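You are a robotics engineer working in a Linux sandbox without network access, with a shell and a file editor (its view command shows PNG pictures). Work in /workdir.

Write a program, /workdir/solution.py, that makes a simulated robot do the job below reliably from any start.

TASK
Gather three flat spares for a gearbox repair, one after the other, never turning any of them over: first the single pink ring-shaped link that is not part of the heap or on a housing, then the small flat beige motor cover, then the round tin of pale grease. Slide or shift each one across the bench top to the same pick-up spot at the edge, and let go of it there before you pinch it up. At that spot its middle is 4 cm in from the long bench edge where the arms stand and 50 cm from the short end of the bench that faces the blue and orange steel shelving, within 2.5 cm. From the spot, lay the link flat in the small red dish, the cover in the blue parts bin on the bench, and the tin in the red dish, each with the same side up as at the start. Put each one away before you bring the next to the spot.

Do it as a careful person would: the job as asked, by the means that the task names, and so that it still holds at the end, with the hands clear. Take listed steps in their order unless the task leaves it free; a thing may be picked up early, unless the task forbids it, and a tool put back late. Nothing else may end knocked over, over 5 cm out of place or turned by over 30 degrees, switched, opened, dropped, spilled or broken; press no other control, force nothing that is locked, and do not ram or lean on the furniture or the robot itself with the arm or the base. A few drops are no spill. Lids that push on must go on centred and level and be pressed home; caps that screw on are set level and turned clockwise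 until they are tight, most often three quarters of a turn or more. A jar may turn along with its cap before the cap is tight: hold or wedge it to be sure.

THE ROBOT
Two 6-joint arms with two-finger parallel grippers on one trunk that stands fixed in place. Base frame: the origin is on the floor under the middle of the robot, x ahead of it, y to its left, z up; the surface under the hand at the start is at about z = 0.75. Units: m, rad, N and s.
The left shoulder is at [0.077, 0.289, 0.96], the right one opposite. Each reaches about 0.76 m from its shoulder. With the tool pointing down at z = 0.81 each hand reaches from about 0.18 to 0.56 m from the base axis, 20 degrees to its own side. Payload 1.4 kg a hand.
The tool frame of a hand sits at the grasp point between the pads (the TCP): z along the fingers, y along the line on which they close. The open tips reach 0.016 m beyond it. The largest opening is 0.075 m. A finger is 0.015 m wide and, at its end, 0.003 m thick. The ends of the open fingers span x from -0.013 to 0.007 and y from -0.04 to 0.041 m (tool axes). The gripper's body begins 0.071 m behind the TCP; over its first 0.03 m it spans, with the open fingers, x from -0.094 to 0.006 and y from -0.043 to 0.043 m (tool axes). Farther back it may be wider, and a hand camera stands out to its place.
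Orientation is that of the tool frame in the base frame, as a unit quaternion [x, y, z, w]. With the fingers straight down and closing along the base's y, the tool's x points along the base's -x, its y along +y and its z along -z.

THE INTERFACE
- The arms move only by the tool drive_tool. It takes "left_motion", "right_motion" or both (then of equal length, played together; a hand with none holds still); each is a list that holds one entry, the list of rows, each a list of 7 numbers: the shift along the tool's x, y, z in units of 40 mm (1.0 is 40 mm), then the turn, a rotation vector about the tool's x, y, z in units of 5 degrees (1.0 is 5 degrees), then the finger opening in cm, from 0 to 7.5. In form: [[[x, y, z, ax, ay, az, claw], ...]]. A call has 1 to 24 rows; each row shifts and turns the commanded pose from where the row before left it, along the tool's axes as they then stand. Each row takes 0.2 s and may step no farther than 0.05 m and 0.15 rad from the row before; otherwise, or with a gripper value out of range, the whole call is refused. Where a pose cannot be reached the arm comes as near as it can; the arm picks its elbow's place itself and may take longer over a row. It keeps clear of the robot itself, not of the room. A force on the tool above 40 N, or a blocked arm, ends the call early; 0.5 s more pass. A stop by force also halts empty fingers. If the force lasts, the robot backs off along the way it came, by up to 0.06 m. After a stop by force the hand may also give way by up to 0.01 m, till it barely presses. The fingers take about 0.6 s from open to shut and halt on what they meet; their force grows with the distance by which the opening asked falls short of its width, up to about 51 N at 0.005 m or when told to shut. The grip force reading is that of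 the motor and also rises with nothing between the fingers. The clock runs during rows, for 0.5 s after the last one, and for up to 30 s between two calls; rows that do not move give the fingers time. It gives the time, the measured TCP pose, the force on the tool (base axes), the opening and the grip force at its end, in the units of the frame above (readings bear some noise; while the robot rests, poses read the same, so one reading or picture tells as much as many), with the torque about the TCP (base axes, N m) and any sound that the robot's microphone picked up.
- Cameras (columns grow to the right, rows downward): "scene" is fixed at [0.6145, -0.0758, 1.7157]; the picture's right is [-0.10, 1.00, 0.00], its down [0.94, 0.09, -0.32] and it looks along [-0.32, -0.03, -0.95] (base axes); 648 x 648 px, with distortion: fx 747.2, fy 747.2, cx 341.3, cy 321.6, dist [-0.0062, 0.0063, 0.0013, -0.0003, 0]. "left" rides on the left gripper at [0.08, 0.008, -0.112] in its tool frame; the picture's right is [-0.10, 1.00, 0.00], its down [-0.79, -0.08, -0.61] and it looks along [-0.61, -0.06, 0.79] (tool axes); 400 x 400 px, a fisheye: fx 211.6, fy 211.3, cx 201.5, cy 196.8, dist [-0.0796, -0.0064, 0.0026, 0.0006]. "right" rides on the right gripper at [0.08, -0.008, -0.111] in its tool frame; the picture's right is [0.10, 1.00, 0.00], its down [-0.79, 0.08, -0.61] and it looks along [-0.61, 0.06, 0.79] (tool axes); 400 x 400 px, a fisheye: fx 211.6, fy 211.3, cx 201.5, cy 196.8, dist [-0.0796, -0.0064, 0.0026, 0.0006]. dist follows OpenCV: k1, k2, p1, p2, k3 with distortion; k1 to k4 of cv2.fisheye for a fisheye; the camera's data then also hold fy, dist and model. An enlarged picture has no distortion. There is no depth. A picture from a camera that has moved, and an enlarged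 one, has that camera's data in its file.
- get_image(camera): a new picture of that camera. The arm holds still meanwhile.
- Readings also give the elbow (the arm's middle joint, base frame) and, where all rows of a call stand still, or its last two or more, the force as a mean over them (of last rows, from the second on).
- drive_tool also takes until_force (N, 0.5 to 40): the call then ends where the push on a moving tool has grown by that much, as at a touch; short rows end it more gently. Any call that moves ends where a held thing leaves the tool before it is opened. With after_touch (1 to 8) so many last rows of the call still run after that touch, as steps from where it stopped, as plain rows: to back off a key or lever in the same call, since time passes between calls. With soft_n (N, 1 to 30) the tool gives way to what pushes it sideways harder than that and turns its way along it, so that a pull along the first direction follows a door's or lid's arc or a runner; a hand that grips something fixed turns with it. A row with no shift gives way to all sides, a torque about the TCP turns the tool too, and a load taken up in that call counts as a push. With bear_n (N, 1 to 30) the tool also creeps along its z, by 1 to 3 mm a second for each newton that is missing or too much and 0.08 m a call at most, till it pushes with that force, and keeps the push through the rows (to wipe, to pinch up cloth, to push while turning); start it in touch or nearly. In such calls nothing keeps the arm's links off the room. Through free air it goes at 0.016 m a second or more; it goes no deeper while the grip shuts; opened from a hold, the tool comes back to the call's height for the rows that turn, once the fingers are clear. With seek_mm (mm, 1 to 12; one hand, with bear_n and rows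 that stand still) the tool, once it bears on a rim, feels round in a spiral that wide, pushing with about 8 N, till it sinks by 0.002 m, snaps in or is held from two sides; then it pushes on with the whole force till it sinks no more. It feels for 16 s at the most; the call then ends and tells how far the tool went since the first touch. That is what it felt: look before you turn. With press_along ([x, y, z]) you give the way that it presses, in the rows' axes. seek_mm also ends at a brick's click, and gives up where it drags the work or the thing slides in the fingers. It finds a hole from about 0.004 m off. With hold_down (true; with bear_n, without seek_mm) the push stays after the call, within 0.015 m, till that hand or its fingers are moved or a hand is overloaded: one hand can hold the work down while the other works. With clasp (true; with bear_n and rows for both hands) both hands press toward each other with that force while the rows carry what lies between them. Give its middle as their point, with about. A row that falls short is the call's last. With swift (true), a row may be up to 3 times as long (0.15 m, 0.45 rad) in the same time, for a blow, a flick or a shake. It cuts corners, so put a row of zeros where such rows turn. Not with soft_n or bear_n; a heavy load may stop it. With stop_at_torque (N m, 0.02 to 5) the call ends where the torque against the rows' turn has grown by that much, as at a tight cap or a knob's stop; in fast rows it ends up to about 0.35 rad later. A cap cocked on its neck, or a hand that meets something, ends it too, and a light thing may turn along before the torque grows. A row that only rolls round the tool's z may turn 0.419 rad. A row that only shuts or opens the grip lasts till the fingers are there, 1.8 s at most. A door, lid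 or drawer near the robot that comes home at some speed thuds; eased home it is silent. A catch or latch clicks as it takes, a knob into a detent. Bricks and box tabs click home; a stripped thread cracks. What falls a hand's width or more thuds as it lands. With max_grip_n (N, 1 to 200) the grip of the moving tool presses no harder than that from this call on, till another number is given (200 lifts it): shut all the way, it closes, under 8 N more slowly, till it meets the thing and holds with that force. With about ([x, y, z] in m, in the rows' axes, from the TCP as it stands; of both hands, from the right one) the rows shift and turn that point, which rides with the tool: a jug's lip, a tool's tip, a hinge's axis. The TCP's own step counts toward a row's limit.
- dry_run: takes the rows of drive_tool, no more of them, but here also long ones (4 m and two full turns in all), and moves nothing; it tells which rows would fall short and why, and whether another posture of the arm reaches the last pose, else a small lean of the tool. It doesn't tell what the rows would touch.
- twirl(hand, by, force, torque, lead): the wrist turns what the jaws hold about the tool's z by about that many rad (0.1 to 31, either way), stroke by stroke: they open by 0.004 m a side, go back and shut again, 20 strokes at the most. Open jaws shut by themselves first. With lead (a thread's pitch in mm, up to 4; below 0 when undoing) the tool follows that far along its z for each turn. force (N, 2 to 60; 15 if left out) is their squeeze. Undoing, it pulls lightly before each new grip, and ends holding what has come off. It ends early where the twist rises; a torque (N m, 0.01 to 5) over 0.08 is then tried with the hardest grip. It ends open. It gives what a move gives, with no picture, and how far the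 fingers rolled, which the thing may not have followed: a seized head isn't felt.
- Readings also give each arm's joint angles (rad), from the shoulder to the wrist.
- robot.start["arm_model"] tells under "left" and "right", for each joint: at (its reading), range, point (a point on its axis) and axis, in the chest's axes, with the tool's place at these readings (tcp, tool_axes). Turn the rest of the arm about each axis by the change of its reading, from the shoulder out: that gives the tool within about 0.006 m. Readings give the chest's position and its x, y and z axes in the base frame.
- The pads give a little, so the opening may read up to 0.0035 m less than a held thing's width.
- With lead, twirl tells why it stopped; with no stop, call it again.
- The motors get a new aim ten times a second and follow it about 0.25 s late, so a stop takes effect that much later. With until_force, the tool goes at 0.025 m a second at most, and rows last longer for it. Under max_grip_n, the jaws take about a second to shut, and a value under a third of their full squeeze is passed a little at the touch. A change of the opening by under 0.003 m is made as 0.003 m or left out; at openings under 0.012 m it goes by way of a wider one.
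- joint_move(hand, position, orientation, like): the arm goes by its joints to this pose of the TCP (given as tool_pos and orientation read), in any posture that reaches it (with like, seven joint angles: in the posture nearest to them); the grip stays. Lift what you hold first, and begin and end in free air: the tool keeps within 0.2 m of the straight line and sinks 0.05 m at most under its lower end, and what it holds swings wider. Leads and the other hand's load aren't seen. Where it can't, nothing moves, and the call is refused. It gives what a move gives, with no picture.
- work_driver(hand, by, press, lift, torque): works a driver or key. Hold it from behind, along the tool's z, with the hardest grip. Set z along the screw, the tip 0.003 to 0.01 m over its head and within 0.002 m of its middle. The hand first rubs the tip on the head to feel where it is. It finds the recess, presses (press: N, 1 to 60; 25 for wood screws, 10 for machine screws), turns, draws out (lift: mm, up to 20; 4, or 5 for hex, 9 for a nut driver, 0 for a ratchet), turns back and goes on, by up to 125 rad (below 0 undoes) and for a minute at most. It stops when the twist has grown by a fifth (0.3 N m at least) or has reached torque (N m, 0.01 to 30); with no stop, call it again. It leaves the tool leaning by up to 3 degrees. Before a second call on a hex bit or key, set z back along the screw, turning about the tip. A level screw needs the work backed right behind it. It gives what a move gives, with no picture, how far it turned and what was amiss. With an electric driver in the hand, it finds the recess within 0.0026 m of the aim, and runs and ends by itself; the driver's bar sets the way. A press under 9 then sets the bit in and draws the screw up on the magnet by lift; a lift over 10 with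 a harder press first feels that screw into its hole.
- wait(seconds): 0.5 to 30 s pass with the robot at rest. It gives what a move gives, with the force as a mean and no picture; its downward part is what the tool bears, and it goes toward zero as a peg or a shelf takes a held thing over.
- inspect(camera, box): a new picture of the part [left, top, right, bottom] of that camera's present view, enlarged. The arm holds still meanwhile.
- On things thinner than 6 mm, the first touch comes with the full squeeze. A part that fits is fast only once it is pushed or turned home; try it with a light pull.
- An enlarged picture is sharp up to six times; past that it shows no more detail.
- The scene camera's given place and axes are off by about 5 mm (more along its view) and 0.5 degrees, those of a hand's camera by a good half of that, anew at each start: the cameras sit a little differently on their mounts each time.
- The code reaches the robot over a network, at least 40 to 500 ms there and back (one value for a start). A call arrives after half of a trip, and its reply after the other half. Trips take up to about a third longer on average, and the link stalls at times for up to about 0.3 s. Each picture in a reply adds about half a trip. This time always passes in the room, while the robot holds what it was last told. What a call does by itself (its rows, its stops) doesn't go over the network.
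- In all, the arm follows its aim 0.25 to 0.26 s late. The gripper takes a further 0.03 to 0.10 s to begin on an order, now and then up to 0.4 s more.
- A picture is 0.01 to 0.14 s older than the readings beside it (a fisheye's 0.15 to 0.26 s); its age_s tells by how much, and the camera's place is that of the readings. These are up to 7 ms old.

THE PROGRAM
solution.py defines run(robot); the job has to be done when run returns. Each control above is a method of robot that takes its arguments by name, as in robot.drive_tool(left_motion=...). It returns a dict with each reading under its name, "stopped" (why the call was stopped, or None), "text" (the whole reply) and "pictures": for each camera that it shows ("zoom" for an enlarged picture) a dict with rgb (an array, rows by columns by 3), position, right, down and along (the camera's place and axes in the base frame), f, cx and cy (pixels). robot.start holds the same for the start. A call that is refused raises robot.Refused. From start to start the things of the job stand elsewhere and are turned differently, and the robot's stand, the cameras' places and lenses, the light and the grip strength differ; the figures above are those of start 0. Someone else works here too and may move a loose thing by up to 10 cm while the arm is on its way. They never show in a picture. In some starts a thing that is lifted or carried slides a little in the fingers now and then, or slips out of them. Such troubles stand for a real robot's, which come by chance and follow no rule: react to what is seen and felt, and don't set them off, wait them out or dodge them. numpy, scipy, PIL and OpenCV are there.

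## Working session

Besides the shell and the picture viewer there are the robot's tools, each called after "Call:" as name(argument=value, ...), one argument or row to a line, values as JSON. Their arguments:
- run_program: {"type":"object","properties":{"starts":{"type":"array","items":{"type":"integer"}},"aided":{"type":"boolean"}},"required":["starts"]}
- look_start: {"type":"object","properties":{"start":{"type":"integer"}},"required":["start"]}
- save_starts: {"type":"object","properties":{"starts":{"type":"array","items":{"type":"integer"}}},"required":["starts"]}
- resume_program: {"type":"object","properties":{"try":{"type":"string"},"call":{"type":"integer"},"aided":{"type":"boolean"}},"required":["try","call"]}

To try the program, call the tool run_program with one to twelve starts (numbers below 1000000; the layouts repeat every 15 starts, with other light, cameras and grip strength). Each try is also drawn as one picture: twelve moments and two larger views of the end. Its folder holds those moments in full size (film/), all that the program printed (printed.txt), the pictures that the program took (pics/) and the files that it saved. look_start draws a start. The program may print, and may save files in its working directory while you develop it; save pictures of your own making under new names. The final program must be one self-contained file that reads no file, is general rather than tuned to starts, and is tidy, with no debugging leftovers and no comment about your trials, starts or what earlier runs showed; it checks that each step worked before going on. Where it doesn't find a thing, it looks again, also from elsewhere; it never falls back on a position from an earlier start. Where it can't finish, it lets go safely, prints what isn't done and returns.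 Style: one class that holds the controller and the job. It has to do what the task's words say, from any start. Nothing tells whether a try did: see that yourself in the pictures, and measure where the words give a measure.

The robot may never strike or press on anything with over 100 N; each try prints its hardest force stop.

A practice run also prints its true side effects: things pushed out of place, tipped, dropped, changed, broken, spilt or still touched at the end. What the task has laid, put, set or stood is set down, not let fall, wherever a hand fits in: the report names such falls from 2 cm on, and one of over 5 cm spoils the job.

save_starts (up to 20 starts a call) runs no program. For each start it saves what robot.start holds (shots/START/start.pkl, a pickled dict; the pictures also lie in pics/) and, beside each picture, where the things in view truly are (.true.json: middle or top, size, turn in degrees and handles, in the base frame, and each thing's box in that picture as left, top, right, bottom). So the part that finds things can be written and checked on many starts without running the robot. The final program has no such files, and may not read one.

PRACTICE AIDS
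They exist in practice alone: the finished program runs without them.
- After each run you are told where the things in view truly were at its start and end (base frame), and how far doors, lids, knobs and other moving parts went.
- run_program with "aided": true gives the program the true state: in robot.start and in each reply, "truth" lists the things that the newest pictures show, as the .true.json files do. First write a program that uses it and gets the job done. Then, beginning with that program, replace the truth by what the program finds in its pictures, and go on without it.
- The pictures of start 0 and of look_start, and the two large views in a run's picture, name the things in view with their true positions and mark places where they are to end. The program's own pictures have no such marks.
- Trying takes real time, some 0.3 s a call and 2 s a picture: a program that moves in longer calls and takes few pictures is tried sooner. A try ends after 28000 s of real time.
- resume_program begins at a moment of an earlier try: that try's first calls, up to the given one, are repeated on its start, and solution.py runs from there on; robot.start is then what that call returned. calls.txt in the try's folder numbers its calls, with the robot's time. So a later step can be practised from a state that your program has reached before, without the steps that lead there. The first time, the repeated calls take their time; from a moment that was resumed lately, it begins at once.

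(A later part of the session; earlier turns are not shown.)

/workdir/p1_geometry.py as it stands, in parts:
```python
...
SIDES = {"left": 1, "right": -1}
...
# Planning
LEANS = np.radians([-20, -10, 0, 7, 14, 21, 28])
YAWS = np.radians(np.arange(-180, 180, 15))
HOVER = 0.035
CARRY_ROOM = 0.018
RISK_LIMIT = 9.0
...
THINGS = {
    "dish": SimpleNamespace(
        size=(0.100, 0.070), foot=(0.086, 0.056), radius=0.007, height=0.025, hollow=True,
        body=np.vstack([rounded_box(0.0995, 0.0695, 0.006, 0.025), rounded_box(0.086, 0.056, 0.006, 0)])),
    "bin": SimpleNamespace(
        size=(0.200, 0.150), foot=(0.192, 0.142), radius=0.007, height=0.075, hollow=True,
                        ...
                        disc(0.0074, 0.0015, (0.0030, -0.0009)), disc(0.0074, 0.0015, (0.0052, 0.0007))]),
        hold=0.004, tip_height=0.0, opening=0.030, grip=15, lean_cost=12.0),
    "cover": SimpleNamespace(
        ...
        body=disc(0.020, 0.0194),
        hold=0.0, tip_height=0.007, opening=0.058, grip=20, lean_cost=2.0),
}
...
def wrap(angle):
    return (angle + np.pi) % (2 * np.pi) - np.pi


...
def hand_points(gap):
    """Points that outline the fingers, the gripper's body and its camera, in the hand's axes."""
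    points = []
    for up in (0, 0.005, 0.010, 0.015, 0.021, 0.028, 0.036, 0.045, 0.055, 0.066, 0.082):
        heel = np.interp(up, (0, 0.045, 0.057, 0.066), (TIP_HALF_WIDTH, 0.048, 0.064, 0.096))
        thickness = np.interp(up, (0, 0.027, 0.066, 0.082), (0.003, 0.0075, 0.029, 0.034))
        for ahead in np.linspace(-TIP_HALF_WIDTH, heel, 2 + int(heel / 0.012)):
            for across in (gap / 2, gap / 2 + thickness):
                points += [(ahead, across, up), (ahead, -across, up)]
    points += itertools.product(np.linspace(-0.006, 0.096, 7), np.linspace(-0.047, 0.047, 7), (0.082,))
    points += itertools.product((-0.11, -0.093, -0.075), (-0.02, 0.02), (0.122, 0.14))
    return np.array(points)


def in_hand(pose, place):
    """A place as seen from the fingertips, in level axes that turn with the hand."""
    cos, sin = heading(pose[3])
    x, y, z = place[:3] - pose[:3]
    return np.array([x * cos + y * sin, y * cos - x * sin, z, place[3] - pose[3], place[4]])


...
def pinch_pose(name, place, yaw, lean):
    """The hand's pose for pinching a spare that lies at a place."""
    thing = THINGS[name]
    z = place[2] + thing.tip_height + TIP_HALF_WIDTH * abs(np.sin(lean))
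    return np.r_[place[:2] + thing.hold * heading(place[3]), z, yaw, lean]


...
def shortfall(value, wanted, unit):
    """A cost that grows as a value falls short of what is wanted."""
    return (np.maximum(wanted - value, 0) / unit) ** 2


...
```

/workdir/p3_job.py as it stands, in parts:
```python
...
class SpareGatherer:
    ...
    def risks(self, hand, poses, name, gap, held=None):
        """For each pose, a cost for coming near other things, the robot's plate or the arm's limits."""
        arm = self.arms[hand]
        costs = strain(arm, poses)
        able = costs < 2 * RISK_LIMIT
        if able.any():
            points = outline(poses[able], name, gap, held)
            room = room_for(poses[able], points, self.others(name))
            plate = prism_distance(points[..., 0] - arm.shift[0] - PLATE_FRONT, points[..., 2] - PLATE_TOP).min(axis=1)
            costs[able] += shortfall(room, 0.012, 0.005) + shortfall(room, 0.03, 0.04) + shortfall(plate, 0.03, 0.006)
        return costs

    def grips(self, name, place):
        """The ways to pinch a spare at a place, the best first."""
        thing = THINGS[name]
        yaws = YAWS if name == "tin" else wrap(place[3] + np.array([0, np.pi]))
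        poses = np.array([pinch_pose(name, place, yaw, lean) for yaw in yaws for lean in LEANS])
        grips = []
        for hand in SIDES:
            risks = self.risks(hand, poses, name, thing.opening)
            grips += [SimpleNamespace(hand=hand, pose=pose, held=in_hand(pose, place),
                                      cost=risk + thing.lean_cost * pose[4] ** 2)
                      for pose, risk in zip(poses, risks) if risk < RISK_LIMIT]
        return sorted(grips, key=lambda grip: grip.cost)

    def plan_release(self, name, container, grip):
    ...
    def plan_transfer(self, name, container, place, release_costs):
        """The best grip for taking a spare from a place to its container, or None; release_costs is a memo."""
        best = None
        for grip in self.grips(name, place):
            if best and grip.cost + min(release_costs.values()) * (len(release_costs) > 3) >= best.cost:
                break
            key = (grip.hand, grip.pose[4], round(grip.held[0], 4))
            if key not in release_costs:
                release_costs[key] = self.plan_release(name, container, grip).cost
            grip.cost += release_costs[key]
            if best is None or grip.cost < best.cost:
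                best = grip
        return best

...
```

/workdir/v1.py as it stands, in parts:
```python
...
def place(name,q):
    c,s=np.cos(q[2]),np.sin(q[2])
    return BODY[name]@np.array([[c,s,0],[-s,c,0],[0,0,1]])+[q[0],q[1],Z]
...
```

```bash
            aim[:axes] = goal[:axes] + np.clip(aim[:axes] + error - goal[:axes], -MAX_LAG, MAX_LAG)
            self.move(hand, [aim], step=0.01)
        if np.abs(goal - self.pose(hand))[:axes].max() > 0.005:
            raise RuntimeError(f"the {hand} hand is held up")

    def lower(self, hand, goal):
        """Lower a hand in a plumb line until it is just over a pose."""
        for height, tolerance in ((0.055, 0.005), (0.026, 0.0025), (0.014, 0.002), (0.005, 0.0015)):
            if self.pose(hand)[2] > goal[2] + height + 0.002:
                self.steer(hand, raised(goal, height), tolerance)

    def touch(self, hand, depth=0.024):
        """Go down in small steps until the hand no longer follows them."""
        step = 0.003
        heights = [self.pose(hand)[2]]
        for _ in range(round(depth / step)):
            self.move(hand, [raised(self.aim(hand), -step)])
            heights.append(self.pose(hand)[2])
            if len(heights) > 2 and heights[-3] - heights[-1] < 0.8 * step and heights[-1] - self.aim(hand)[2] > 0.006:
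                return
        raise RuntimeError(f"the {hand} hand does not meet the surface")


def run(robot):
    SpareGatherer(robot).run()
EOF
cat > dev_tail.py <<'EOF'


# ================= development only =================
import pickle, time, traceback, functools
NAME={'crank link':'link','motor cover':'cover','grease tin':'tin','reject dish':'dish','pin bin':'bin'}
DEV=[]; CALLS=[]; TRUE={}
def say(*a): DEV.append(' '.join(str(x) for x in a))
def mm(v): return '['+' '.join(f'{x*1000:.1f}' for x in v)+']'
def pp(p): return '['+' '.join(f'{x*1000:.1f}' for x in p[:3])+f' {np.degrees(p[3]):.0f} {np.degrees(p[4]):.0f}]'
def pl(p): return '['+' '.join(f'{x*1000:.1f}' for x in p[:3])+f' {np.degrees(wrap(p[3])):.0f} {p[4]:.0f}]'
def truth(r):
    out=''
    for t in r.get('truth') or []:
        if t['name'] in NAME and 'centre' in t:
            n=NAME[t['name']]; v=np.r_[t['centre'],t.get('yaw',0),t.get('tilt',0)]
            if n not in TRUE or np.abs((v-TRUE[n])*[1000,1000,1000,.5,.5]).max()>0.8:
                out+=f' |{n} {mm(v[:3])} y{v[3]:.0f} t{v[4]:.0f}'; TRUE[n]=v
        if 'strip' in t['name'] and 'spot' not in TRUE:
            TRUE['spot']=np.array([t['top'][0]-.135+.04,t['top'][1]-.85+.5]); out+=f" |spot {mm(TRUE['spot'])}"
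    return out
class Spy:
    def __init__(s,robot): s._r=robot; s.start=robot.start; s.Refused=robot.Refused; s.job=None; CALLS.append(('start',{},robot.start)); say('start',truth(robot.start))
    def __getattr__(s,name):
        def call(**kw):
            r=getattr(s._r,name)(**kw); CALLS.append((name,kw,r)); j=s.job
            if name=='drive_tool':
                h='left' if 'left_motion' in kw else 'right'
                p=j.in_map(h,np.array(r[h+'_tool_pos']),Rotation.from_quat(r[h+'_orientation']).as_matrix())
                say(f'    {len(CALLS)-1} t{r["time_s"]:.0f} {h[0]} n{len(kw[h+"_motion"][0])}',pp(p),'lag',mm((p-j.aim(h))[:3]),f'g{r[h+"_finger_gap"]*1000:.1f}/{r[h+"_grasp_force"]:.0f} F',np.round(r[h+'_wrist_force']).astype(int),r['stopped'] or '',truth(r))
            else: say(f'    {len(CALLS)-1} {name}',*kw.values(),truth(r))
            return r
        return call
def traced(name,show):
    f=getattr(SpareGatherer,name)
    @functools.wraps(f)
    def g(self,*a,**k):
        t=time.process_time()
        if show is None: say('==',name,*[x for x in a if isinstance(x,str)])
        try: r=f(self,*a,**k)
        except RuntimeError as e: say('  !!',name,e); raise
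        if show: say('  ',name,show(self,r,*a,**k),f'({time.process_time()-t:.1f}s)')
        return r
    setattr(SpareGatherer,name,g)
def rel(j,n): return pl(j.places[n])+(' d'+mm(j.places[n][:2]-TRUE[n][:2]) if n in TRUE else '')
for n in ('slide_to_spot','put_away','pinch','carry','release','withdraw','calibrate','locate'): traced(n,None)
traced('plan_slide',lambda j,r,*a: r and f'{r.hand} {pp(r.pose)} cost {r.cost:.1f} path '+' '.join(pp(p) for p in r.path))
traced('hover_over',lambda j,r,*a: f'{r.hand} {pp(r.pose)} cost {r.cost:.1f}')
traced('prepare',lambda j,r: f'spot {mm(j.spot)} edge {mm(j.edge[:,0])} mounts '+' '.join(mm(a.mount) for a in j.arms.values())+' spot err '+(mm(j.spot[:2]-TRUE['spot']-np.mean([j.places[n][:2]-TRUE[n][:2] for n in ('link','cover') if n in TRUE and n in j.places],axis=0)) if 'spot' in TRUE else ''))
traced('survey',lambda j,r,*a,**k: ' '.join(f'{n}{"" if n in r[1] else "?"}{rel(j,n)}' for n in j.places))
traced('note',lambda j,r,v,n: f'{n} {r} '+(rel(j,n) if r else '')+' cands '+' '.join(f'{b.overlap:.2f}/{b.score:.2f}' for b in j.candidates(v,n)))
traced('align',lambda j,r,h,*a,**k: f'{h} n={r} shift {mm(j.arms[h].shift)} turn {np.round(Rotation.from_matrix(j.arms[h].turn).as_rotvec(degrees=True),1)}')
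_fit=fit_camera
def fit_camera(view,pivot,bodies,edge,ep,spread):
    r=_fit(view,pivot,bodies,edge,ep,spread); say('     fit',mm(r[0]),np.round(Rotation.from_matrix(r[1]).as_rotvec(degrees=True),1),{k:(len(bodies[k][1]) if k in bodies else len(ep),round(v,1)) for k,v in r[2].items()}); return r
def run(robot):
    spy=Spy(robot); j=SpareGatherer(spy); spy.job=j
    try: j.run()
    except Exception: say(traceback.format_exc()); print(traceback.format_exc()[-600:])
    finally:
        open('dev.txt','w').write('\n'.join(DEV)+'\n')
        if not getattr(robot,'replay',False): pickle.dump(CALLS,open('log.pkl','wb'))
EOF
cat > build.sh <<'EOF'
#!/bin/bash
cd /workdir
cat p1_geometry.py <(echo) p2_vision.py <(echo) p3_job.py > lib.py
if [ "$1" = final ]; then cp lib.py solution.py; else cat lib.py dev_tail.py > solution.py; fi
python -c "import ast;ast.parse(open('solution.py').read())" && wc -l solution.py
EOF
chmod +x build.sh && ./build.sh dev
cat > t_plan.py <<'EOF'
from lib import *
import pickle, json, sys, time
NAME={'crank link':'link','motor cover':'cover','grease tin':'tin','reject dish':'dish','pin bin':'bin'}
def pp(p): return '['+' '.join(f'{x*1000:.0f}' for x in p[:2])+f' {np.degrees(p[3]):.0f} {np.degrees(p[4]):.0f}]'
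def layout(i):
    s=pickle.load(open(f'shots/{i}/start.pkl','rb')); T={}
    for k in range(i%15,60,15):
      for c in('scene','left','right'):
        for t in json.load(open(f'shots/{k}/pics/000_{c}.true.json'))['things']:
            if 'centre' in t and t['name'] in NAME:
                n=NAME[t['name']]; T[n]=np.array([*t['centre'][:2],.75,np.radians(t['yaw']+{'link':16,'bin':90}.get(n,0)),1])
            if 'strip' in t['name']: ex,ey=t['top'][0]-.135,t['top'][1]-.85
    j=SpareGatherer(SimpleNamespace(start=s)); j.places={n:T[n] for n in THINGS}
    j.edge=np.array([[ex,-.3,.75],[ex,.3,.75]]); j.spot=np.array([ex+.04,ey+.5,.75])
    return j
if __name__=='__main__':
  for i in range(int(sys.argv[1]),int(sys.argv[2])):
    j=layout(i); print(i,'spot',j.spot[:2],{n:pp(p) for n,p in j.places.items() if n in('dish','bin')})
    for n,c in ORDER:
        t=time.time(); g=j.plan_slide(n,c)
        if g is None: print('  ',n,'NO PLAN',pp(j.places[n])); continue
        t1=time.time()-t
        j.places[n]=under_hand(g.path[-1],g.held); g2=j.plan_transfer(n,c,j.places[n],{}); r=j.plan_release(n,c,g2)
        room=room_for(r.pose[None],outline(r.pose[None],n,THINGS[n].size[1]+RELEASE_OPENING,g2.held),j.others(n))[0]
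        room0=room_for(g.pose[None],outline(g.pose[None],n,THINGS[n].opening,None),j.others(n))[0]
        j.places[n]=under_hand(r.pose,g2.held); loc=in_hand(j.places[c],j.places[n])
        print(f'   {n:5s} {g.hand[0]} {pp(g.pose)} r{room0*1000:.0f} {pp(g.path[0])} {pp(g.path[1])} c{g.cost:.1f} {t1:.1f}s | {g2.hand[0]} {pp(g2.pose)} {pp(r.pose)} c{g2.cost:.1f} room {room*1000:.1f} st {stretch_and_roll(j.arms[g2.hand],r.pose[None])[0][0]:.2f} at {loc[0]*1000:.0f},{loc[1]*1000:.0f}')
EOF
python t_plan.py 0 15
```

```text
1180 solution.py
0 spot [ 0.3 -0.1] {'dish': '[484 13 74 57]', 'bin': '[555 -252 183 57]'}
   link  r [416 -74 96 0] r13 [358 -85 96 0] [300 -96 96 0] c8.8 1.1s | r [300 -96 96 0] [473 -12 134 0] c8.5 room -1.0 st 0.93 at -29,0
   cover r [291 -13 28 -10] r24 [296 -56 35 -10] [300 -100 43 -10] c0.5 0.2s | r [300 -100 43 0] [504 -255 3 0] c0.1 room 14.6 st 0.92 at 51,-0
   tin   r [350 65 -45 0] r50 [325 -17 -45 0] [300 -100 -45 0] c6.7 0.7s | l [300 -100 30 -10] [489 29 74 -10] c6.5 room 0.6 st 0.91 at 17,-0
1 spot [ 0.3  -0.05] {'dish': '[488 -8 -75 57]', 'bin': '[535 -210 191 57]'}
   link  r [448 -77 106 14] r1 [357 -140 114 14] [298 -47 121 14] c11.2 3.0s | l [298 -47 -59 0] [476 17 -135 0] c8.8 room -1.4 st 0.93 at -25,-9
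   cover l [390 -49 -35 14] r24 [345 -50 -50 14] [300 -50 -65 14] c0.4 0.3s | r [300 -50 115 0] [494 -218 11 0] c0.0 room 21.4 st 0.91 at 42,0
   tin   l [322 156 -105 0] r50 [311 53 -105 0] [300 -50 -105 0] c9.6 0.6s | r [300 -50 -45 0] [492 -25 -75 0] c9.4 room 0.6 st 0.94 at 17,0
2 spot [ 0.35 -0.05] {'dish': '[535 91 3 57]', 'bin': '[606 -209 91 57]'}
   link  r [469 -76 -37 14] r13 [411 -62 8 14] [352 -47 53 14] c5.7 0.6s | l [352 -47 -127 7] [514 98 -102 7] c5.6 room 4.5 st 0.94 at -21,4
   cover l [383 10 37 0] r33 [366 -20 37 0] [350 -50 37 0] c18.1 0.1s | r [350 -50 37 7] [567 -277 31 7] c18.0 room -13.4 st 0.97 at -67,40
   tin   l [385 112 -120 0] r50 [368 31 -120 0] [350 -50 -120 0] c10.5 0.4s | l [350 -50 -135 0] [518 93 78 0] c10.3 room -3.0 st 0.93 at -17,3
3 spot [ 0.25 -0.1 ] {'dish': '[426 -50 170 57]', 'bin': '[484 -285 16 57]'}
   link  r [314 -163 106 0] r50 [282 -133 99 0] [250 -104 91 0] c3.7 1.6s | r [250 -104 91 0] [446 -62 80 0] c3.6 room 4.9 st 0.91 at -21,4
   cover r [257 21 -39 -20] r10 [254 -39 -54 -20] [250 -100 -54 -20] c1.6 0.4s | r [250 -100 -54 -20] [435 -299 16 -20] c0.5 room 14.6 st 0.94 at -51,0
   tin   r [289 94 -45 -20] r36 [261 80 -45 -20] [250 -100 -60 -20] c7.1 0.9s | r [250 -100 75 -10] [413 -50 80 -10] c6.4 room 2.8 st 0.93 at 13,2
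4 spot [ 0.25 -0.05] {'dish': '[427 19 58 57]', 'bin': '[508 -190 85 57]'}
   link  r [358 -143 17 14] r11 [304 -99 54 14] [250 -54 92 14] c5.5 2.0s | l [250 -54 -88 7] [415 1 -32 7] c3.7 room 4.9 st 0.89 at -21,4
   cover r [266 13 40 -20] r11 [258 -19 55 -20] [250 -50 70 -20] c1.3 0.3s | r [250 -50 70 -20] [504 -232 85 -20] c0.4 room 15.3 st 0.93 at -42,0
   tin   r [316 84 -45 -20] r13 [283 17 -52 -20] [250 -50 -60 -20] c5.2 0.9s | r [250 -50 60 -20] [434 27 148 -20] c4.2 room 2.9 st 0.88 at 11,-2
5 spot [0.25 0.  ] {'dish': '[450 75 62 57]', 'bin': '[564 -122 202 57]'}
   link  r [371 -57 92 0] r40 [311 -30 92 0] [250 -4 92 0] c4.0 1.5s | l [250 -4 -88 7] [440 56 -28 7] c3.7 room 4.9 st 0.87 at -21,4
   cover l [232 78 -60 -20] r27 [265 45 -75 -20] [250 0 -90 -20] c14.5 0.3s | r [250 0 90 7] [517 -141 22 7] c3.7 room 14.6 st 0.93 at 51,0
   tin   l [314 101 -75 -20] r22 [282 50 -68 -20] [250 0 -60 -20] c6.5 0.6s | l [250 0 -60 -20] [455 84 -118 -20] c6.0 room 0.6 st 0.87 at 11,0
6 spot [0.35 0.  ] {'dish': '[555 71 -179 57]', 'bin': '[637 -109 190 57]'}
   link  l [480 55 -31 28] r5 [417 26 -31 28] [353 -2 -31 28] c20.8 0.3s | l [353 -2 -31 0] [530 75 91 0] c15.3 room 1.4 st 0.94 at 25,-0
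   cover l [391 71 20 0] r50 [370 36 20 0] [350 0 20 0] c21.8 0.1s | r [350 0 20 0] [577 -160 130 0] c21.7 room -23.0 st 0.97 at 68,40
   tin   l [419 226 -105 0] r50 [384 113 -105 0] [350 0 -105 0] c18.5 0.4s | l [350 0 -135 0] [540 72 -134 0] c18.3 room -3.0 st 0.97 at 15,-1
7 spot [ 0.3  -0.05] {'dish': '[494 77 21 57]', 'bin': '[615 -157 187 57]'}
   link  r [432 -5 -14 7] r18 [365 -29 24 7] [298 -53 61 7] c4.4 1.1s | l [298 -53 -119 7] [474 70 -69 7] c3.7 room 4.9 st 0.91 at -21,4
   cover l [340 55 -74 0] r50 [320 2 -74 0] [300 -50 -74 0] c18.1 0.1s | r [300 -50 106 0] [562 -137 142 0] c18.0 room -17.4 st 0.94 at 51,-27
   tin   l [334 164 -105 0] r50 [317 57 -105 0] [300 -50 -105 0] c4.4 0.6s | l [300 -50 -120 7] [503 83 -114 7] c4.2 room 2.6 st 0.93 at 11,2
8 spot [ 0.25 -0.05] {'dish': '[455 132 29 57]', 'bin': '[511 -140 6 57]'}
   link  r [371 -95 101 -20] r3 [310 -74 94 -20] [250 -54 86 -20] c10.2 1.9s | r [250 -54 86 -10] [436 110 -76 -10] c18.8 room -5.6 st 0.96 at -29,-13
   cover r [265 83 77 0] r50 [258 16 77 0] [250 -50 77 0] c5.5 0.5s | r [250 -50 77 0] [477 -144 6 0] c2.7 room 21.4 st 0.92 at -34,0
   tin   l [312 195 45 -20] r50 [257 79 45 -20] [250 -50 45 -20] c6.5 0.6s | l [250 -50 -75 -10] [460 136 -76 -10] c5.6 room 3.2 st 0.92 at 6,1
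9 spot [0.3 0. ] {'dish': '[493 95 114 57]', 'bin': '[603 -123 -16 57]'}
   link  r [454 2 22 14] r14 [378 3 37 14] [302 3 52 14] c4.8 0.9s | l [302 3 -128 0] [477 111 24 0] c3.6 room 4.9 st 0.91 at 21,4
   cover l [403 184 -85 7] r30 [352 92 -85 7] [300 0 -85 7] c18.3 0.1s | r [300 0 95 0] [531 -130 -46 0] c18.0 room -13.6 st 0.98 at -68,-27
   tin   l [396 282 -90 0] r50 [348 141 -90 0] [300 0 -90 0] c3.5 0.6s | l [300 0 -120 7] [497 83 54 7] c3.2 room 3.7 st 0.92 at -13,1
10 spot [ 0.25 -0.1 ] {'dish': '[471 -60 -33 57]', 'bin': '[509 -246 10 57]'}
   link  r [347 -169 -32 21] r19 [371 -37 28 21] [250 -96 88 21] c6.3 1.5s | r [250 -96 88 7] [453 -49 57 7] c3.8 room 4.9 st 0.90 at -21,-4
   cover r [262 37 87 -10] r8 [256 -31 79 -10] [250 -100 72 -10] c2.5 0.2s | r [250 -100 72 -10] [459 -255 10 -10] c0.7 room 14.6 st 0.92 at -51,-0
   tin   r [325 59 -45 -20] r25 [288 -20 -52 -20] [250 -100 -60 -20] c9.4 0.7s | r [250 -100 -60 -20] [480 -70 132 -20] c8.7 room -2.0 st 0.87 at 13,-3
11 spot [ 0.3 -0.1] {'dish': '[505 48 -85 57]', 'bin': '[594 -228 165 57]'}
   link  r [439 -118 34 0] r10 [365 -135 41 0] [297 -103 49 0] c5.0 0.8s | l [297 -103 -131 0] [505 70 -130 0] c8.8 room 1.5 st 0.92 at -25,4
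   cover r [412 -50 -55 0] r34 [356 -75 -55 0] [300 -100 -55 0] c1.9 0.2s | r [300 -100 125 7] [533 -226 -15 7] c1.8 room 6.2 st 0.92 at 59,13
   tin   l [390 170 -105 7] r50 [345 35 -105 7] [300 -100 -105 7] c10.1 0.4s | l [300 -100 30 -10] [503 59 -130 -10] c9.8 room -3.0 st 0.92 at -11,-1
12 spot [ 0.25 -0.05] {'dish': '[437 15 -114 57]', 'bin': '[508 -232 260 57]'}
   link  l [368 -93 -31 14] r17 [309 -69 -61 14] [250 -46 -91 14] c4.8 1.6s | r [250 -46 89 0] [428 -4 -24 0] c3.7 room 4.9 st 0.92 at 21,-4
   cover r [256 61 7 -20] r26 [278 4 37 -20] [250 -50 67 -20] c2.0 0.7s | r [250 -50 67 -10] [502 -265 80 -10] c0.3 room 16.3 st 0.88 at 34,-0
   tin   l [248 144 60 -20] r50 [249 47 52 -20] [250 -50 45 -20] c7.2 0.5s | l [250 -50 45 -20] [440 23 66 -20] c6.2 room 0.6 st 0.86 at -9,-0
13 spot [ 0.3  -0.05] {'dish': '[487 82 94 57]', 'bin': '[555 -238 268 57]'}
   link  r [450 -122 118 0] r25 [376 -88 118 0] [302 -54 118 0] c4.0 0.9s | l [302 -54 -62 7] [485 103 4 7] c3.8 room 4.9 st 0.90 at 21,4
   cover l [344 58 -20 0] r22 [322 4 -35 0] [300 -50 -50 0] c0.5 0.3s | r [300 -50 -50 7] [528 -246 -2 7] c0.2 room 13.5 st 0.91 at 8,-27
   tin   l [329 127 -105 0] r50 [314 38 -105 0] [300 -50 -105 0] c3.4 0.5s | l [300 -50 -120 7] [487 69 34 7] c3.2 room 3.7 st 0.92 at -13,1
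14 spot [ 0.25 -0.05] {'dish': '[433 63 -98 57]', 'bin': '[606 -186 -87 57]'}
   link  r [386 -165 90 0] r50 [318 -106 90 0] [250 -46 90 0] c3.9 1.8s | l [250 -46 -90 0] [422 43 -8 0] c3.6 room 4.9 st 0.91 at 21,-4
   cover r [305 11 8 -10] r27 [277 -20 68 -10] [250 -50 68 -10] c18.9 0.2s | r [250 -50 68 -10] [609 -237 123 -10] c18.3 room -18.7 st 0.97 at 51,-0
   tin   l [323 121 60 -20] r34 [286 35 60 -20] [250 -50 45 -20] c7.1 0.6s | l [250 -50 45 -20] [435 80 -98 -20] c6.2 room 0.6 st 0.93 at -17,-0
```

```bash
cd /workdir && python - <<'EOF'
s=open('p3_job.py').read()
s=s.replace("if best and grip.cost + min(release_costs.values()) * (len(release_costs) > 3) >= best.cost:","if best and grip.cost >= best.cost:")
s=s.replace('''shortfall(plate, 0.03, 0.006)
        return costs
''','''shortfall(plate, 0.03, 0.006)
        return np.where(able, costs, np.inf)
''')
open('p3_job.py','w').write(s)
EOF
./build.sh dev; (python t_plan.py 0 8 > /tmp/a.txt & python t_plan.py 8 15 > /tmp/b.txt; wait); cat /tmp/a.txt /tmp/b.txt
```

```text
1180 solution.py
0 spot [ 0.3 -0.1] {'dish': '[484 13 74 57]', 'bin': '[555 -252 183 57]'}
   link  r [416 -74 96 0] r13 [358 -85 96 0] [300 -96 96 0] c4.1 2.9s | l [300 -96 -84 14] [482 35 -1 14] c3.8 room 5.8 st 0.90 at 21,4
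   cover r [291 -13 28 -10] r24 [296 -56 43 -10] [300 -100 58 -10] c0.5 0.3s | r [300 -100 58 7] [530 -253 3 7] c0.1 room 21.2 st 0.91 at 25,-0
   tin   r [350 65 -45 0] r50 [325 -17 -45 0] [300 -100 -45 0] c3.0 1.5s | l [300 -100 -135 28] [480 1 -46 28] c2.8 room 5.0 st 0.81 at -13,-0
1 spot [ 0.3  -0.05] {'dish': '[488 -8 -75 57]', 'bin': '[535 -210 191 57]'}
   link  r [448 -77 106 14] r1 [357 -140 114 14] [298 -47 121 14] c11.1 4.6s | r [298 -47 121 14] [493 -29 15 14] c4.4 room 4.9 st 0.92 at 21,-4
   cover l [390 -49 -35 14] r24 [345 -50 -50 14] [300 -50 -65 14] c0.4 0.4s | r [300 -50 115 0] [494 -218 11 0] c0.0 room 21.4 st 0.91 at 42,0
   tin   l [322 156 -105 0] r50 [311 53 -105 0] [300 -50 -105 0] c3.3 1.3s | r [300 -50 60 21] [486 5 45 21] c3.1 room 4.2 st 0.89 at -13,1
2 spot [ 0.35 -0.05] {'dish': '[535 91 3 57]', 'bin': '[606 -209 91 57]'}
   link  r [469 -76 -37 14] r13 [411 -62 8 14] [352 -47 53 14] c5.7 1.3s | l [352 -47 -127 14] [514 98 -102 14] c4.0 room 5.8 st 0.92 at -21,4
   cover l [383 10 37 0] r33 [366 -20 37 0] [350 -50 37 0] c1.1 0.3s | r [350 -50 37 21] [593 -243 -14 21] c1.1 room 8.4 st 0.92 at -34,13
   tin   l [385 112 -120 0] r50 [368 31 -120 0] [350 -50 -120 0] c3.0 0.8s | l [350 -50 -135 28] [548 92 -57 28] c2.9 room 4.9 st 0.87 at 13,0
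3 spot [ 0.25 -0.1 ] {'dish': '[426 -50 170 57]', 'bin': '[484 -285 16 57]'}
   link  r [314 -163 106 0] r50 [282 -133 99 0] [250 -104 91 0] c3.7 3.1s | r [250 -104 91 0] [446 -62 80 0] c3.6 room 4.9 st 0.91 at -21,4
   cover r [257 21 -39 -20] r10 [254 -39 -54 -20] [250 -100 -54 -20] c1.6 0.5s | r [250 -100 -54 -20] [435 -299 16 -20] c0.5 room 14.6 st 0.94 at -51,0
   tin   r [289 94 -45 -20] r36 [261 80 -45 -20] [250 -100 -60 -20] c7.1 2.0s | r [250 -100 75 -10] [413 -50 80 -10] c6.4 room 2.8 st 0.93 at 13,2
4 spot [ 0.25 -0.05] {'dish': '[427 19 58 57]', 'bin': '[508 -190 85 57]'}
   link  r [358 -143 17 14] r11 [304 -99 54 14] [250 -54 92 14] c5.5 3.8s | l [250 -54 -88 7] [415 1 -32 7] c3.7 room 4.9 st 0.89 at -21,4
   cover r [266 13 40 -20] r11 [258 -19 55 -20] [250 -50 70 -20] c1.3 0.3s | r [250 -50 70 -20] [504 -232 85 -20] c0.4 room 15.3 st 0.93 at -42,0
   tin   r [316 84 -45 -20] r13 [283 17 -52 -20] [250 -50 -60 -20] c5.2 1.2s | r [250 -50 60 -20] [434 27 148 -20] c4.2 room 2.9 st 0.88 at 11,-2
5 spot [0.25 0.  ] {'dish': '[450 75 62 57]', 'bin': '[564 -122 202 57]'}
   link  r [371 -57 92 0] r40 [311 -30 92 0] [250 -4 92 0] c4.0 2.5s | l [250 -4 -88 7] [440 56 -28 7] c3.7 room 4.9 st 0.87 at -21,4
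   cover l [232 78 -60 -20] r27 [265 45 -75 -20] [250 0 -90 -20] c10.6 0.4s | r [250 0 90 14] [525 -138 22 14] c3.0 room 20.1 st 0.89 at 42,-0
   tin   l [314 101 -75 -20] r22 [282 50 -68 -20] [250 0 -60 -20] c6.5 1.4s | l [250 0 -60 -20] [455 84 -118 -20] c6.0 room 0.6 st 0.87 at 11,0
6 spot [0.35 0.  ] {'dish': '[555 71 -179 57]', 'bin': '[637 -109 190 57]'}
   link  l [480 55 -31 28] r5 [417 26 -31 28] [353 -2 -31 28] c11.2 1.1s | l [353 -2 -31 21] [535 62 -74 21] c5.7 room 5.1 st 0.93 at 21,4
   cover l [391 71 20 0] r50 [370 36 20 0] [350 0 20 0] c2.7 0.2s | r [350 0 20 21] [581 -132 10 21] c2.6 room 6.2 st 0.93 at 59,13
   tin   l [419 226 -105 0] r50 [384 113 -105 0] [350 0 -105 0] c3.7 0.6s | l [350 0 -120 28] [568 72 -59 28] c3.5 room 4.0 st 0.92 at -13,-1
7 spot [ 0.3  -0.05] {'dish': '[494 77 21 57]', 'bin': '[615 -157 187 57]'}
   link  r [432 -5 -14 7] r18 [365 -29 24 7] [298 -53 61 7] c4.4 2.2s | l [298 -53 -119 7] [474 70 -69 7] c3.7 room 4.9 st 0.91 at -21,4
   cover l [340 55 -74 0] r50 [320 2 -74 0] [300 -50 -74 0] c1.2 0.2s | r [300 -50 106 21] [582 -161 7 21] c1.1 room 8.4 st 0.92 at 34,-0
   tin   l [334 164 -105 0] r50 [317 57 -105 0] [300 -50 -105 0] c3.4 1.2s | l [300 -50 -135 21] [506 81 -39 21] c3.2 room 4.1 st 0.84 at 13,-1
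8 spot [ 0.25 -0.05] {'dish': '[455 132 29 57]', 'bin': '[511 -140 6 57]'}
   link  r [371 -95 101 -20] r3 [310 -74 94 -20] [250 -54 86 -20] c10.2 2.7s | l [250 -54 -94 7] [436 122 -61 7] c4.5 room 4.9 st 0.80 at -21,4
   cover r [265 83 77 0] r50 [258 16 77 0] [250 -50 77 0] c5.5 0.6s | r [250 -50 77 0] [477 -144 6 0] c2.7 room 21.4 st 0.92 at -34,0
   tin   l [312 195 45 -20] r50 [257 79 45 -20] [250 -50 45 -20] c6.8 1.5s | l [250 -50 -75 -10] [465 140 -76 -10] c5.9 room 2.8 st 0.92 at 13,2
9 spot [0.3 0. ] {'dish': '[493 95 114 57]', 'bin': '[603 -123 -16 57]'}
   link  r [454 2 22 14] r14 [378 3 37 14] [302 3 52 14] c4.8 2.3s | l [302 3 -128 0] [477 111 24 0] c3.6 room 4.9 st 0.91 at 21,4
   cover l [403 184 -85 7] r30 [352 92 -85 7] [300 0 -85 7] c1.3 0.2s | r [300 0 95 21] [554 -109 -16 21] c1.1 room 8.4 st 0.92 at -51,0
   tin   l [396 282 -90 0] r50 [348 141 -90 0] [300 0 -90 0] c3.5 1.1s | l [300 0 -135 21] [499 84 -6 21] c3.2 room 4.1 st 0.83 at -13,-1
10 spot [ 0.25 -0.1 ] {'dish': '[471 -60 -33 57]', 'bin': '[509 -246 10 57]'}
   link  r [347 -169 -32 21] r19 [371 -37 28 21] [250 -96 88 21] c6.3 2.6s | r [250 -96 88 7] [453 -49 57 7] c3.8 room 4.9 st 0.90 at -21,-4
   cover r [262 37 87 -10] r8 [256 -31 79 -10] [250 -100 72 -10] c2.5 0.3s | r [250 -100 72 -10] [459 -255 10 -10] c0.7 room 14.6 st 0.92 at -51,-0
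   tin   r [325 59 -45 -20] r25 [288 -20 -52 -20] [250 -100 -60 -20] c8.6 1.5s | r [250 -100 90 7] [482 -66 87 7] c7.9 room 3.7 st 0.92 at 13,1
11 spot [ 0.3 -0.1] {'dish': '[505 48 -85 57]', 'bin': '[594 -228 165 57]'}
   link  r [439 -118 34 0] r10 [364 -132 34 0] [298 -97 -56 0] c4.8 1.6s | l [298 -97 -56 14] [495 68 20 14] c3.8 room 5.8 st 0.90 at -21,-4
   cover r [412 -50 -55 0] r34 [356 -75 -55 0] [300 -100 -55 0] c0.3 0.2s | r [300 -100 125 14] [553 -217 -15 14] c0.2 room 20.1 st 0.91 at 42,0
   tin   l [390 170 -105 7] r50 [345 35 -105 7] [300 -100 -105 7] c3.1 0.9s | l [300 -100 -135 28] [506 35 -25 28] c2.8 room 5.0 st 0.82 at 13,0
12 spot [ 0.25 -0.05] {'dish': '[437 15 -114 57]', 'bin': '[508 -232 260 57]'}
   link  l [368 -93 -31 14] r17 [309 -69 -61 14] [250 -46 -91 14] c4.8 2.9s | r [250 -46 89 0] [428 -4 -24 0] c3.7 room 4.9 st 0.92 at 21,-4
   cover r [256 61 7 -20] r26 [278 4 37 -20] [250 -50 67 -20] c2.0 0.7s | r [250 -50 67 -10] [502 -265 80 -10] c0.3 room 16.3 st 0.88 at 34,-0
   tin   l [248 144 60 -20] r50 [249 47 52 -20] [250 -50 45 -20] c7.2 1.7s | l [250 -50 45 -20] [440 23 66 -20] c6.2 room 0.6 st 0.86 at -9,-0
13 spot [ 0.3  -0.05] {'dish': '[487 82 94 57]', 'bin': '[555 -238 268 57]'}
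   link  r [450 -122 118 0] r25 [376 -88 118 0] [302 -54 118 0] c4.0 1.8s | l [302 -54 -62 7] [485 103 4 7] c3.8 room 4.9 st 0.90 at 21,4
   cover l [344 58 -20 0] r22 [322 4 -35 0] [300 -50 -50 0] c0.4 0.4s | r [300 -50 130 14] [542 -221 -2 14] c0.2 room 22.1 st 0.88 at -17,-13
   tin   l [329 127 -105 0] r50 [314 38 -105 0] [300 -50 -105 0] c3.3 1.0s | l [300 -50 -135 21] [489 69 -26 21] c3.1 room 4.2 st 0.82 at -13,-1
14 spot [ 0.25 -0.05] {'dish': '[433 63 -98 57]', 'bin': '[606 -186 -87 57]'}
   link  r [386 -165 90 0] r50 [318 -106 90 0] [250 -46 90 0] c3.9 3.3s | l [250 -46 -90 0] [422 43 -8 0] c3.6 room 4.9 st 0.91 at 21,-4
   cover r [305 11 8 -10] r27 [277 -20 46 -10] [250 -50 83 -10] c8.8 0.2s | r [250 -50 83 21] [578 -154 3 21] c6.3 room 8.4 st 0.92 at -34,-27
   tin   l [323 121 60 -20] r34 [286 35 60 -20] [250 -50 45 -20] c7.1 1.3s | l [250 -50 45 -20] [435 80 -98 -20] c6.2 room 0.6 st 0.93 at -17,-0
```

```bash
cd /workdir && python - <<'EOF'
s=open('p3_job.py').read()
s=s.replace('''    def grips(self, name, place):
        """The ways to pinch a spare at a place, the best first."""
        thing = THINGS[name]
        yaws = YAWS if name == "tin" else wrap(place[3] + np.array([0, np.pi]))
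        poses = np.array([pinch_pose(name, place, yaw, lean) for yaw in yaws for lean in LEANS])
        grips = []
        for hand in SIDES:
            risks = self.risks(hand, poses, name, thing.opening)
            grips += [SimpleNamespace(hand=hand, pose=pose, held=in_hand(pose, place),
                                      cost=risk + thing.lean_cost * pose[4] ** 2)
                      for pose, risk in zip(poses, risks) if risk < RISK_LIMIT]
        return sorted(grips, key=lambda grip: grip.cost)
''','''    def grips(self, name, place, skews=(0,)):
        """The ways to pinch a spare at a place, square to its sides or a little askew; the best first."""
        thing = THINGS[name]
        ways = [(yaw, 0) for yaw in YAWS] if name == "tin" else list(itertools.product((0, np.pi), skews))
        poses = np.array([pinch_pose(name, place, wrap(place[3] + turn + skew), lean)
                          for turn, skew in ways for lean in LEANS])
        awkward = np.array([10 * skew ** 2 + thing.lean_cost * lean ** 2 for _, skew in ways for lean in LEANS])
        grips = []
        for hand in SIDES:
            risks = self.risks(hand, poses, name, thing.opening)
            grips += [SimpleNamespace(hand=hand, pose=pose, held=in_hand(pose, place), cost=risk + extra)
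                      for pose, risk, extra in zip(poses, risks, awkward) if risk < RISK_LIMIT]
        return sorted(grips, key=lambda grip: grip.cost)
''')
s=s.replace("for grip in self.grips(name, place):\n            ends","for grip in self.grips(name, place, SKEWS):\n            ends")
s=s.replace("shortfall(plate, 0.03, 0.006)","shortfall(plate, 0.022, 0.005)")
open('p3_job.py','w').write(s)
s=open('p1_geometry.py').read()
s=s.replace("HOVER = 0.035\n","SKEWS = np.radians([0, -11, 11, -22, 22])\nHOVER = 0.035\n")
s=s.replace("itertools.product((-0.11, -0.093, -0.075), (-0.02, 0.02), (0.122, 0.14))","itertools.product((-0.117, -0.095, -0.075), (-0.027, 0.027), (0.117, 0.14))")
s=s.replace("opening=0.030, grip=15","opening=0.028, grip=15").replace("tip_height=0.007, opening=0.058","tip_height=0.008, opening=0.056")
open('p1_geometry.py','w').write(s)
EOF
./build.sh dev; (python t_plan.py 0 8 > /tmp/a.txt & python t_plan.py 8 15 > /tmp/b.txt; wait); cat /tmp/a.txt /tmp/b.txt | grep -v spot
```

```text
1182 solution.py
   link  r [416 -74 96 0] r13 [358 -85 96 0] [300 -96 96 0] c4.1 2.6s | l [300 -96 -84 14] [482 35 -1 14] c3.8 room 5.8 st 0.90 at 21,4
   cover r [291 -13 28 -10] r24 [296 -56 43 -10] [300 -100 58 -10] c0.5 0.4s | r [300 -100 58 7] [530 -253 3 7] c0.1 room 21.2 st 0.91 at 25,-0
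   tin   l [350 65 -125 0] r50 [325 -17 -125 0] [300 -100 -125 0] c2.9 1.5s | l [300 -100 -140 21] [480 1 -46 21] c2.7 room 4.9 st 0.87 at -13,-0
   link  r [448 -77 117 7] r4 [349 -179 117 7] [299 -46 117 7] c8.5 3.2s | r [299 -46 106 14] [493 -29 15 14] c4.4 room 4.9 st 0.92 at 21,-4
   cover l [390 -49 -35 14] r24 [345 -50 -50 14] [300 -50 -65 14] c0.4 0.5s | r [300 -50 115 0] [494 -218 11 0] c0.0 room 21.4 st 0.91 at 42,0
   tin   l [322 156 -128 0] r50 [311 53 -128 0] [300 -50 -128 0] c2.8 1.4s | r [300 -50 67 21] [485 4 45 21] c2.6 room 5.0 st 0.89 at -13,0
   link  r [469 -76 -37 14] r13 [411 -62 8 14] [352 -47 53 14] c5.7 1.3s | l [352 -47 -127 14] [514 98 -102 14] c4.0 room 5.8 st 0.92 at -21,4
   cover l [383 10 37 0] r33 [366 -20 37 0] [350 -50 37 0] c4.2 0.4s | r [350 -50 37 14] [580 -243 1 14] c4.2 room 12.5 st 0.95 at -34,27
   tin   l [385 112 -117 0] r50 [368 31 -117 0] [350 -50 -117 0] c2.6 0.7s | l [350 -50 -132 21] [548 92 -57 21] c2.7 room 4.9 st 0.92 at 13,0
   link  r [314 -163 106 0] r50 [282 -133 99 0] [250 -104 91 0] c3.7 3.1s | r [250 -104 91 0] [446 -62 80 0] c3.6 room 4.9 st 0.91 at -21,4
   cover r [257 21 -50 -20] r11 [254 -39 -57 -20] [250 -100 -65 -20] c2.0 0.7s | r [250 -100 -54 -20] [435 -299 16 -20] c0.7 room 14.6 st 0.94 at -51,0
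   tin   r [289 94 -46 -20] r37 [261 80 -46 -20] [250 -100 -61 -20] c4.3 1.8s | r [250 -100 89 21] [413 -48 110 21] c3.5 room 5.0 st 0.79 at 13,-0
   link  r [358 -143 17 14] r11 [304 -99 54 14] [250 -54 92 14] c5.4 4.4s | r [250 -54 92 0] [408 5 -32 0] c3.7 room 4.9 st 0.89 at -21,4
   cover r [266 13 40 -20] r11 [258 -19 55 -20] [250 -50 70 -20] c1.1 0.6s | r [250 -50 70 -10] [504 -232 85 -10] c0.2 room 16.3 st 0.89 at -42,0
   tin   l [316 84 -78 -10] r29 [283 17 -78 -10] [250 -50 -78 -10] c4.2 2.1s | r [250 -50 87 21] [434 30 118 21] c3.9 room 5.0 st 0.92 at 13,-0
   link  r [371 -57 92 0] r40 [311 -30 92 0] [250 -4 92 0] c3.9 2.8s | l [250 -4 -88 7] [440 56 -28 7] c3.7 room 4.9 st 0.87 at -21,4
   cover l [232 78 -60 -20] r27 [326 26 -87 -20] [250 0 -90 -20] c7.4 0.4s | r [250 0 90 14] [533 -135 22 14] c0.4 room 18.6 st 0.90 at 34,0
   tin   l [314 101 -73 -10] r31 [282 50 -73 -10] [250 0 -73 -10] c3.9 1.4s | l [250 0 -88 21] [456 86 2 21] c3.7 room 4.9 st 0.76 at 13,-0
   link  l [480 55 -20 21] r6 [417 26 -20 21] [353 -2 -20 21] c10.0 1.2s | l [353 -2 -31 21] [535 62 -74 21] c5.7 room 5.1 st 0.93 at 21,4
   cover l [391 71 20 0] r50 [370 36 20 0] [350 0 20 0] c6.1 0.2s | r [350 0 20 21] [581 -132 10 21] c6.0 room 1.3 st 0.93 at 59,13
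   tin   l [419 226 50 0] r50 [384 113 50 0] [350 0 50 0] c3.1 0.6s | l [350 0 -130 28] [568 71 -59 28] c2.8 room 5.0 st 0.92 at -13,0
   link  r [432 -5 -14 7] r19 [365 -29 24 7] [298 -53 61 7] c4.4 2.0s | l [298 -53 -119 7] [474 70 -69 7] c3.7 room 4.9 st 0.91 at -21,4
   cover l [340 55 -74 0] r50 [320 2 -74 0] [300 -50 -74 0] c2.2 0.3s | r [300 -50 106 14] [558 -177 7 14] c2.1 room 6.2 st 0.93 at 59,13
   tin   l [334 164 -125 0] r50 [317 57 -125 0] [300 -50 -125 0] c2.9 1.0s | l [300 -50 -140 21] [506 82 -39 21] c2.6 room 5.0 st 0.84 at 13,0
   link  r [371 -95 112 -20] r10 [310 -74 105 -20] [250 -54 97 -20] c7.3 2.4s | l [250 -54 -94 0] [436 122 -61 0] c3.6 room 4.9 st 0.85 at -21,4
   cover r [265 83 77 0] r50 [258 16 77 0] [250 -50 77 0] c0.4 0.7s | r [250 -50 77 0] [477 -144 6 0] c0.2 room 21.4 st 0.92 at -34,0
   tin   l [312 195 -77 -10] r34 [281 72 -77 -10] [250 -50 -77 -10] c4.0 1.4s | l [250 -50 -77 -10] [465 140 -76 -10] c3.7 room 3.1 st 0.92 at 13,2
   link  r [454 2 22 14] r15 [378 3 45 14] [302 4 67 14] c4.8 2.2s | l [302 4 -113 0] [477 111 24 0] c3.6 room 4.9 st 0.91 at 21,4
   cover l [403 184 -85 7] r30 [352 92 -85 7] [300 0 -85 7] c3.8 0.3s | r [300 0 95 14] [543 -120 -16 14] c3.6 room 6.2 st 0.94 at -59,-13
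   tin   l [396 282 -102 0] r50 [348 141 -102 0] [300 0 -102 0] c3.0 1.2s | l [300 0 -102 21] [498 83 -6 21] c2.6 room 5.0 st 0.83 at -13,0
   link  r [347 -169 137 -10] r48 [299 -137 107 -10] [250 -104 77 -10] c5.7 2.5s | r [250 -104 88 7] [484 -79 57 7] c3.7 room 4.9 st 0.92 at 21,-4
   cover r [262 37 87 7] r10 [256 -31 87 7] [250 -100 87 7] c1.1 0.6s | r [250 -100 87 0] [484 -250 10 0] c0.2 room 21.4 st 0.88 at -25,0
   tin   r [325 59 120 -10] r50 [288 -20 98 -10] [250 -100 75 -10] c3.7 1.3s | r [250 -100 90 21] [460 -53 87 21] c3.3 room 4.9 st 0.83 at -13,0
   link  r [439 -118 34 0] r11 [364 -132 34 0] [298 -97 -56 0] c4.8 1.8s | l [298 -97 -56 14] [495 68 20 14] c3.8 room 5.8 st 0.90 at -21,-4
   cover r [412 -50 125 0] r43 [356 -75 125 0] [300 -100 125 0] c0.3 0.3s | r [300 -100 125 14] [553 -217 -15 14] c0.2 room 18.6 st 0.91 at 42,0
   tin   l [390 170 39 0] r50 [345 35 39 0] [300 -100 39 0] c3.0 0.9s | l [300 -100 -141 21] [506 35 -25 21] c2.7 room 4.9 st 0.88 at 13,0
   link  r [368 -93 138 -10] r42 [309 -69 108 -10] [250 -46 78 -10] c4.7 3.1s | r [250 -46 89 0] [428 -4 -24 0] c3.7 room 4.9 st 0.92 at 21,-4
   cover r [256 61 -4 -20] r26 [278 4 33 -20] [250 -50 71 -20] c2.5 0.8s | r [250 -50 82 -10] [502 -265 80 -10] c0.2 room 16.3 st 0.88 at 34,-0
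   tin   l [248 144 -82 -10] r50 [249 47 -82 -10] [250 -50 -82 -10] c5.4 1.7s | l [250 -50 -82 7] [442 27 -54 7] c4.3 room 4.0 st 0.91 at -13,-0
   link  r [450 -122 118 0] r25 [376 -88 118 0] [302 -54 118 0] c4.0 1.9s | l [302 -54 -62 7] [485 103 4 7] c3.8 room 4.9 st 0.90 at 21,4
   cover l [344 58 -20 0] r22 [322 4 -35 0] [300 -50 -50 0] c0.5 0.5s | r [300 -50 130 7] [528 -246 -2 7] c0.2 room 13.5 st 0.91 at 8,-27
   tin   l [329 127 -126 0] r50 [314 38 -126 0] [300 -50 -126 0] c2.8 1.1s | l [300 -50 -141 21] [488 69 -26 21] c2.6 room 5.0 st 0.82 at -13,0
   link  r [386 -165 90 0] r50 [318 -106 90 0] [250 -46 90 0] c3.9 3.3s | l [250 -46 -90 0] [422 43 -8 0] c3.6 room 4.9 st 0.91 at 21,-4
   cover r [305 11 8 -10] r27 [277 -20 46 -10] [250 -50 83 -10] c7.2 0.3s | r [250 -50 83 21] [577 -145 3 21] c6.7 room 1.3 st 0.92 at -42,-27
   tin   l [323 121 -74 -10] r27 [286 35 -74 -10] [250 -50 -74 -10] c3.7 1.4s | l [250 -50 -89 21] [435 76 22 21] c3.5 room 5.0 st 0.76 at -13,-0
```

```bash
cd /workdir && python - <<'EOF'
s=open('p3_job.py').read()
s=s.replace("shortfall(plate, 0.022, 0.005)","shortfall(plate, 0.024, 0.005)")
open('p3_job.py','w').write(s)
s=open('p1_geometry.py').read()
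s=s.replace("itertools.product((-0.117, -0.095, -0.075), (-0.027, 0.027), (0.117, 0.14))","itertools.product((-0.112, -0.094, -0.075), (-0.026, 0.026), (0.122, 0.145))")
s=s.replace("[-20, -10, 0, 7, 14, 21, 28]","[-20, -10, 0, 6, 12, 17, 22, 28]")
open('p1_geometry.py','w').write(s)
EOF
./build.sh dev
```

```text
1182 solution.py
```

Call:
run_program(
  starts=[0],
  aided=true,
)

```text
start 0: the program ran to its end; ended at 44 s after 31 calls; force stops 0; side effects: none; picture: runs/009_start0/film.png
truly, at the start (base frame, m): crank link middle [0.416, -0.078, 0.752], turned 80.0 degrees; bare bench strip top [0.395, 0.25, 0.75], turned 90.0 degrees; reject dish top [0.484, 0.013, 0.754], turned 74.0 degrees; motor cover middle [0.291, -0.013, 0.756], turned -152.0 degrees; pin bin top [0.555, -0.252, 0.754], turned 93.0 degrees; grease tin middle [0.35, 0.065, 0.76], turned -95.0 degrees; reject dish middle [0.484, 0.013, 0.762], turned 74.0 degrees; pin bin middle [0.555, -0.252, 0.787], turned 93.0 degrees; marker pen middle [0.66, -0.02, 0.759], turned 102.0 degrees
truly, at the end (base frame, m): crank link middle [0.416, -0.078, 0.752], turned 80.0 degrees; bare bench strip top [0.395, 0.25, 0.75], turned 90.0 degrees; reject dish top [0.484, 0.013, 0.754], turned 74.0 degrees; motor cover middle [0.291, -0.013, 0.756], turned -152.0 degrees; pin bin top [0.555, -0.252, 0.754], turned 93.0 degrees; grease tin middle [0.35, 0.065, 0.76], turned -95.0 degrees; pin bin middle [0.555, -0.252, 0.787], turned 93.0 degrees; bare housing middle [0.611, 0.396, 0.761], turned 81.0 degrees
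Cannot go on: the corner of the bench is not in sight.
The link is NOT put away in the dish.
The cover is NOT put away in the bin.
The tin is NOT put away in the dish.
```

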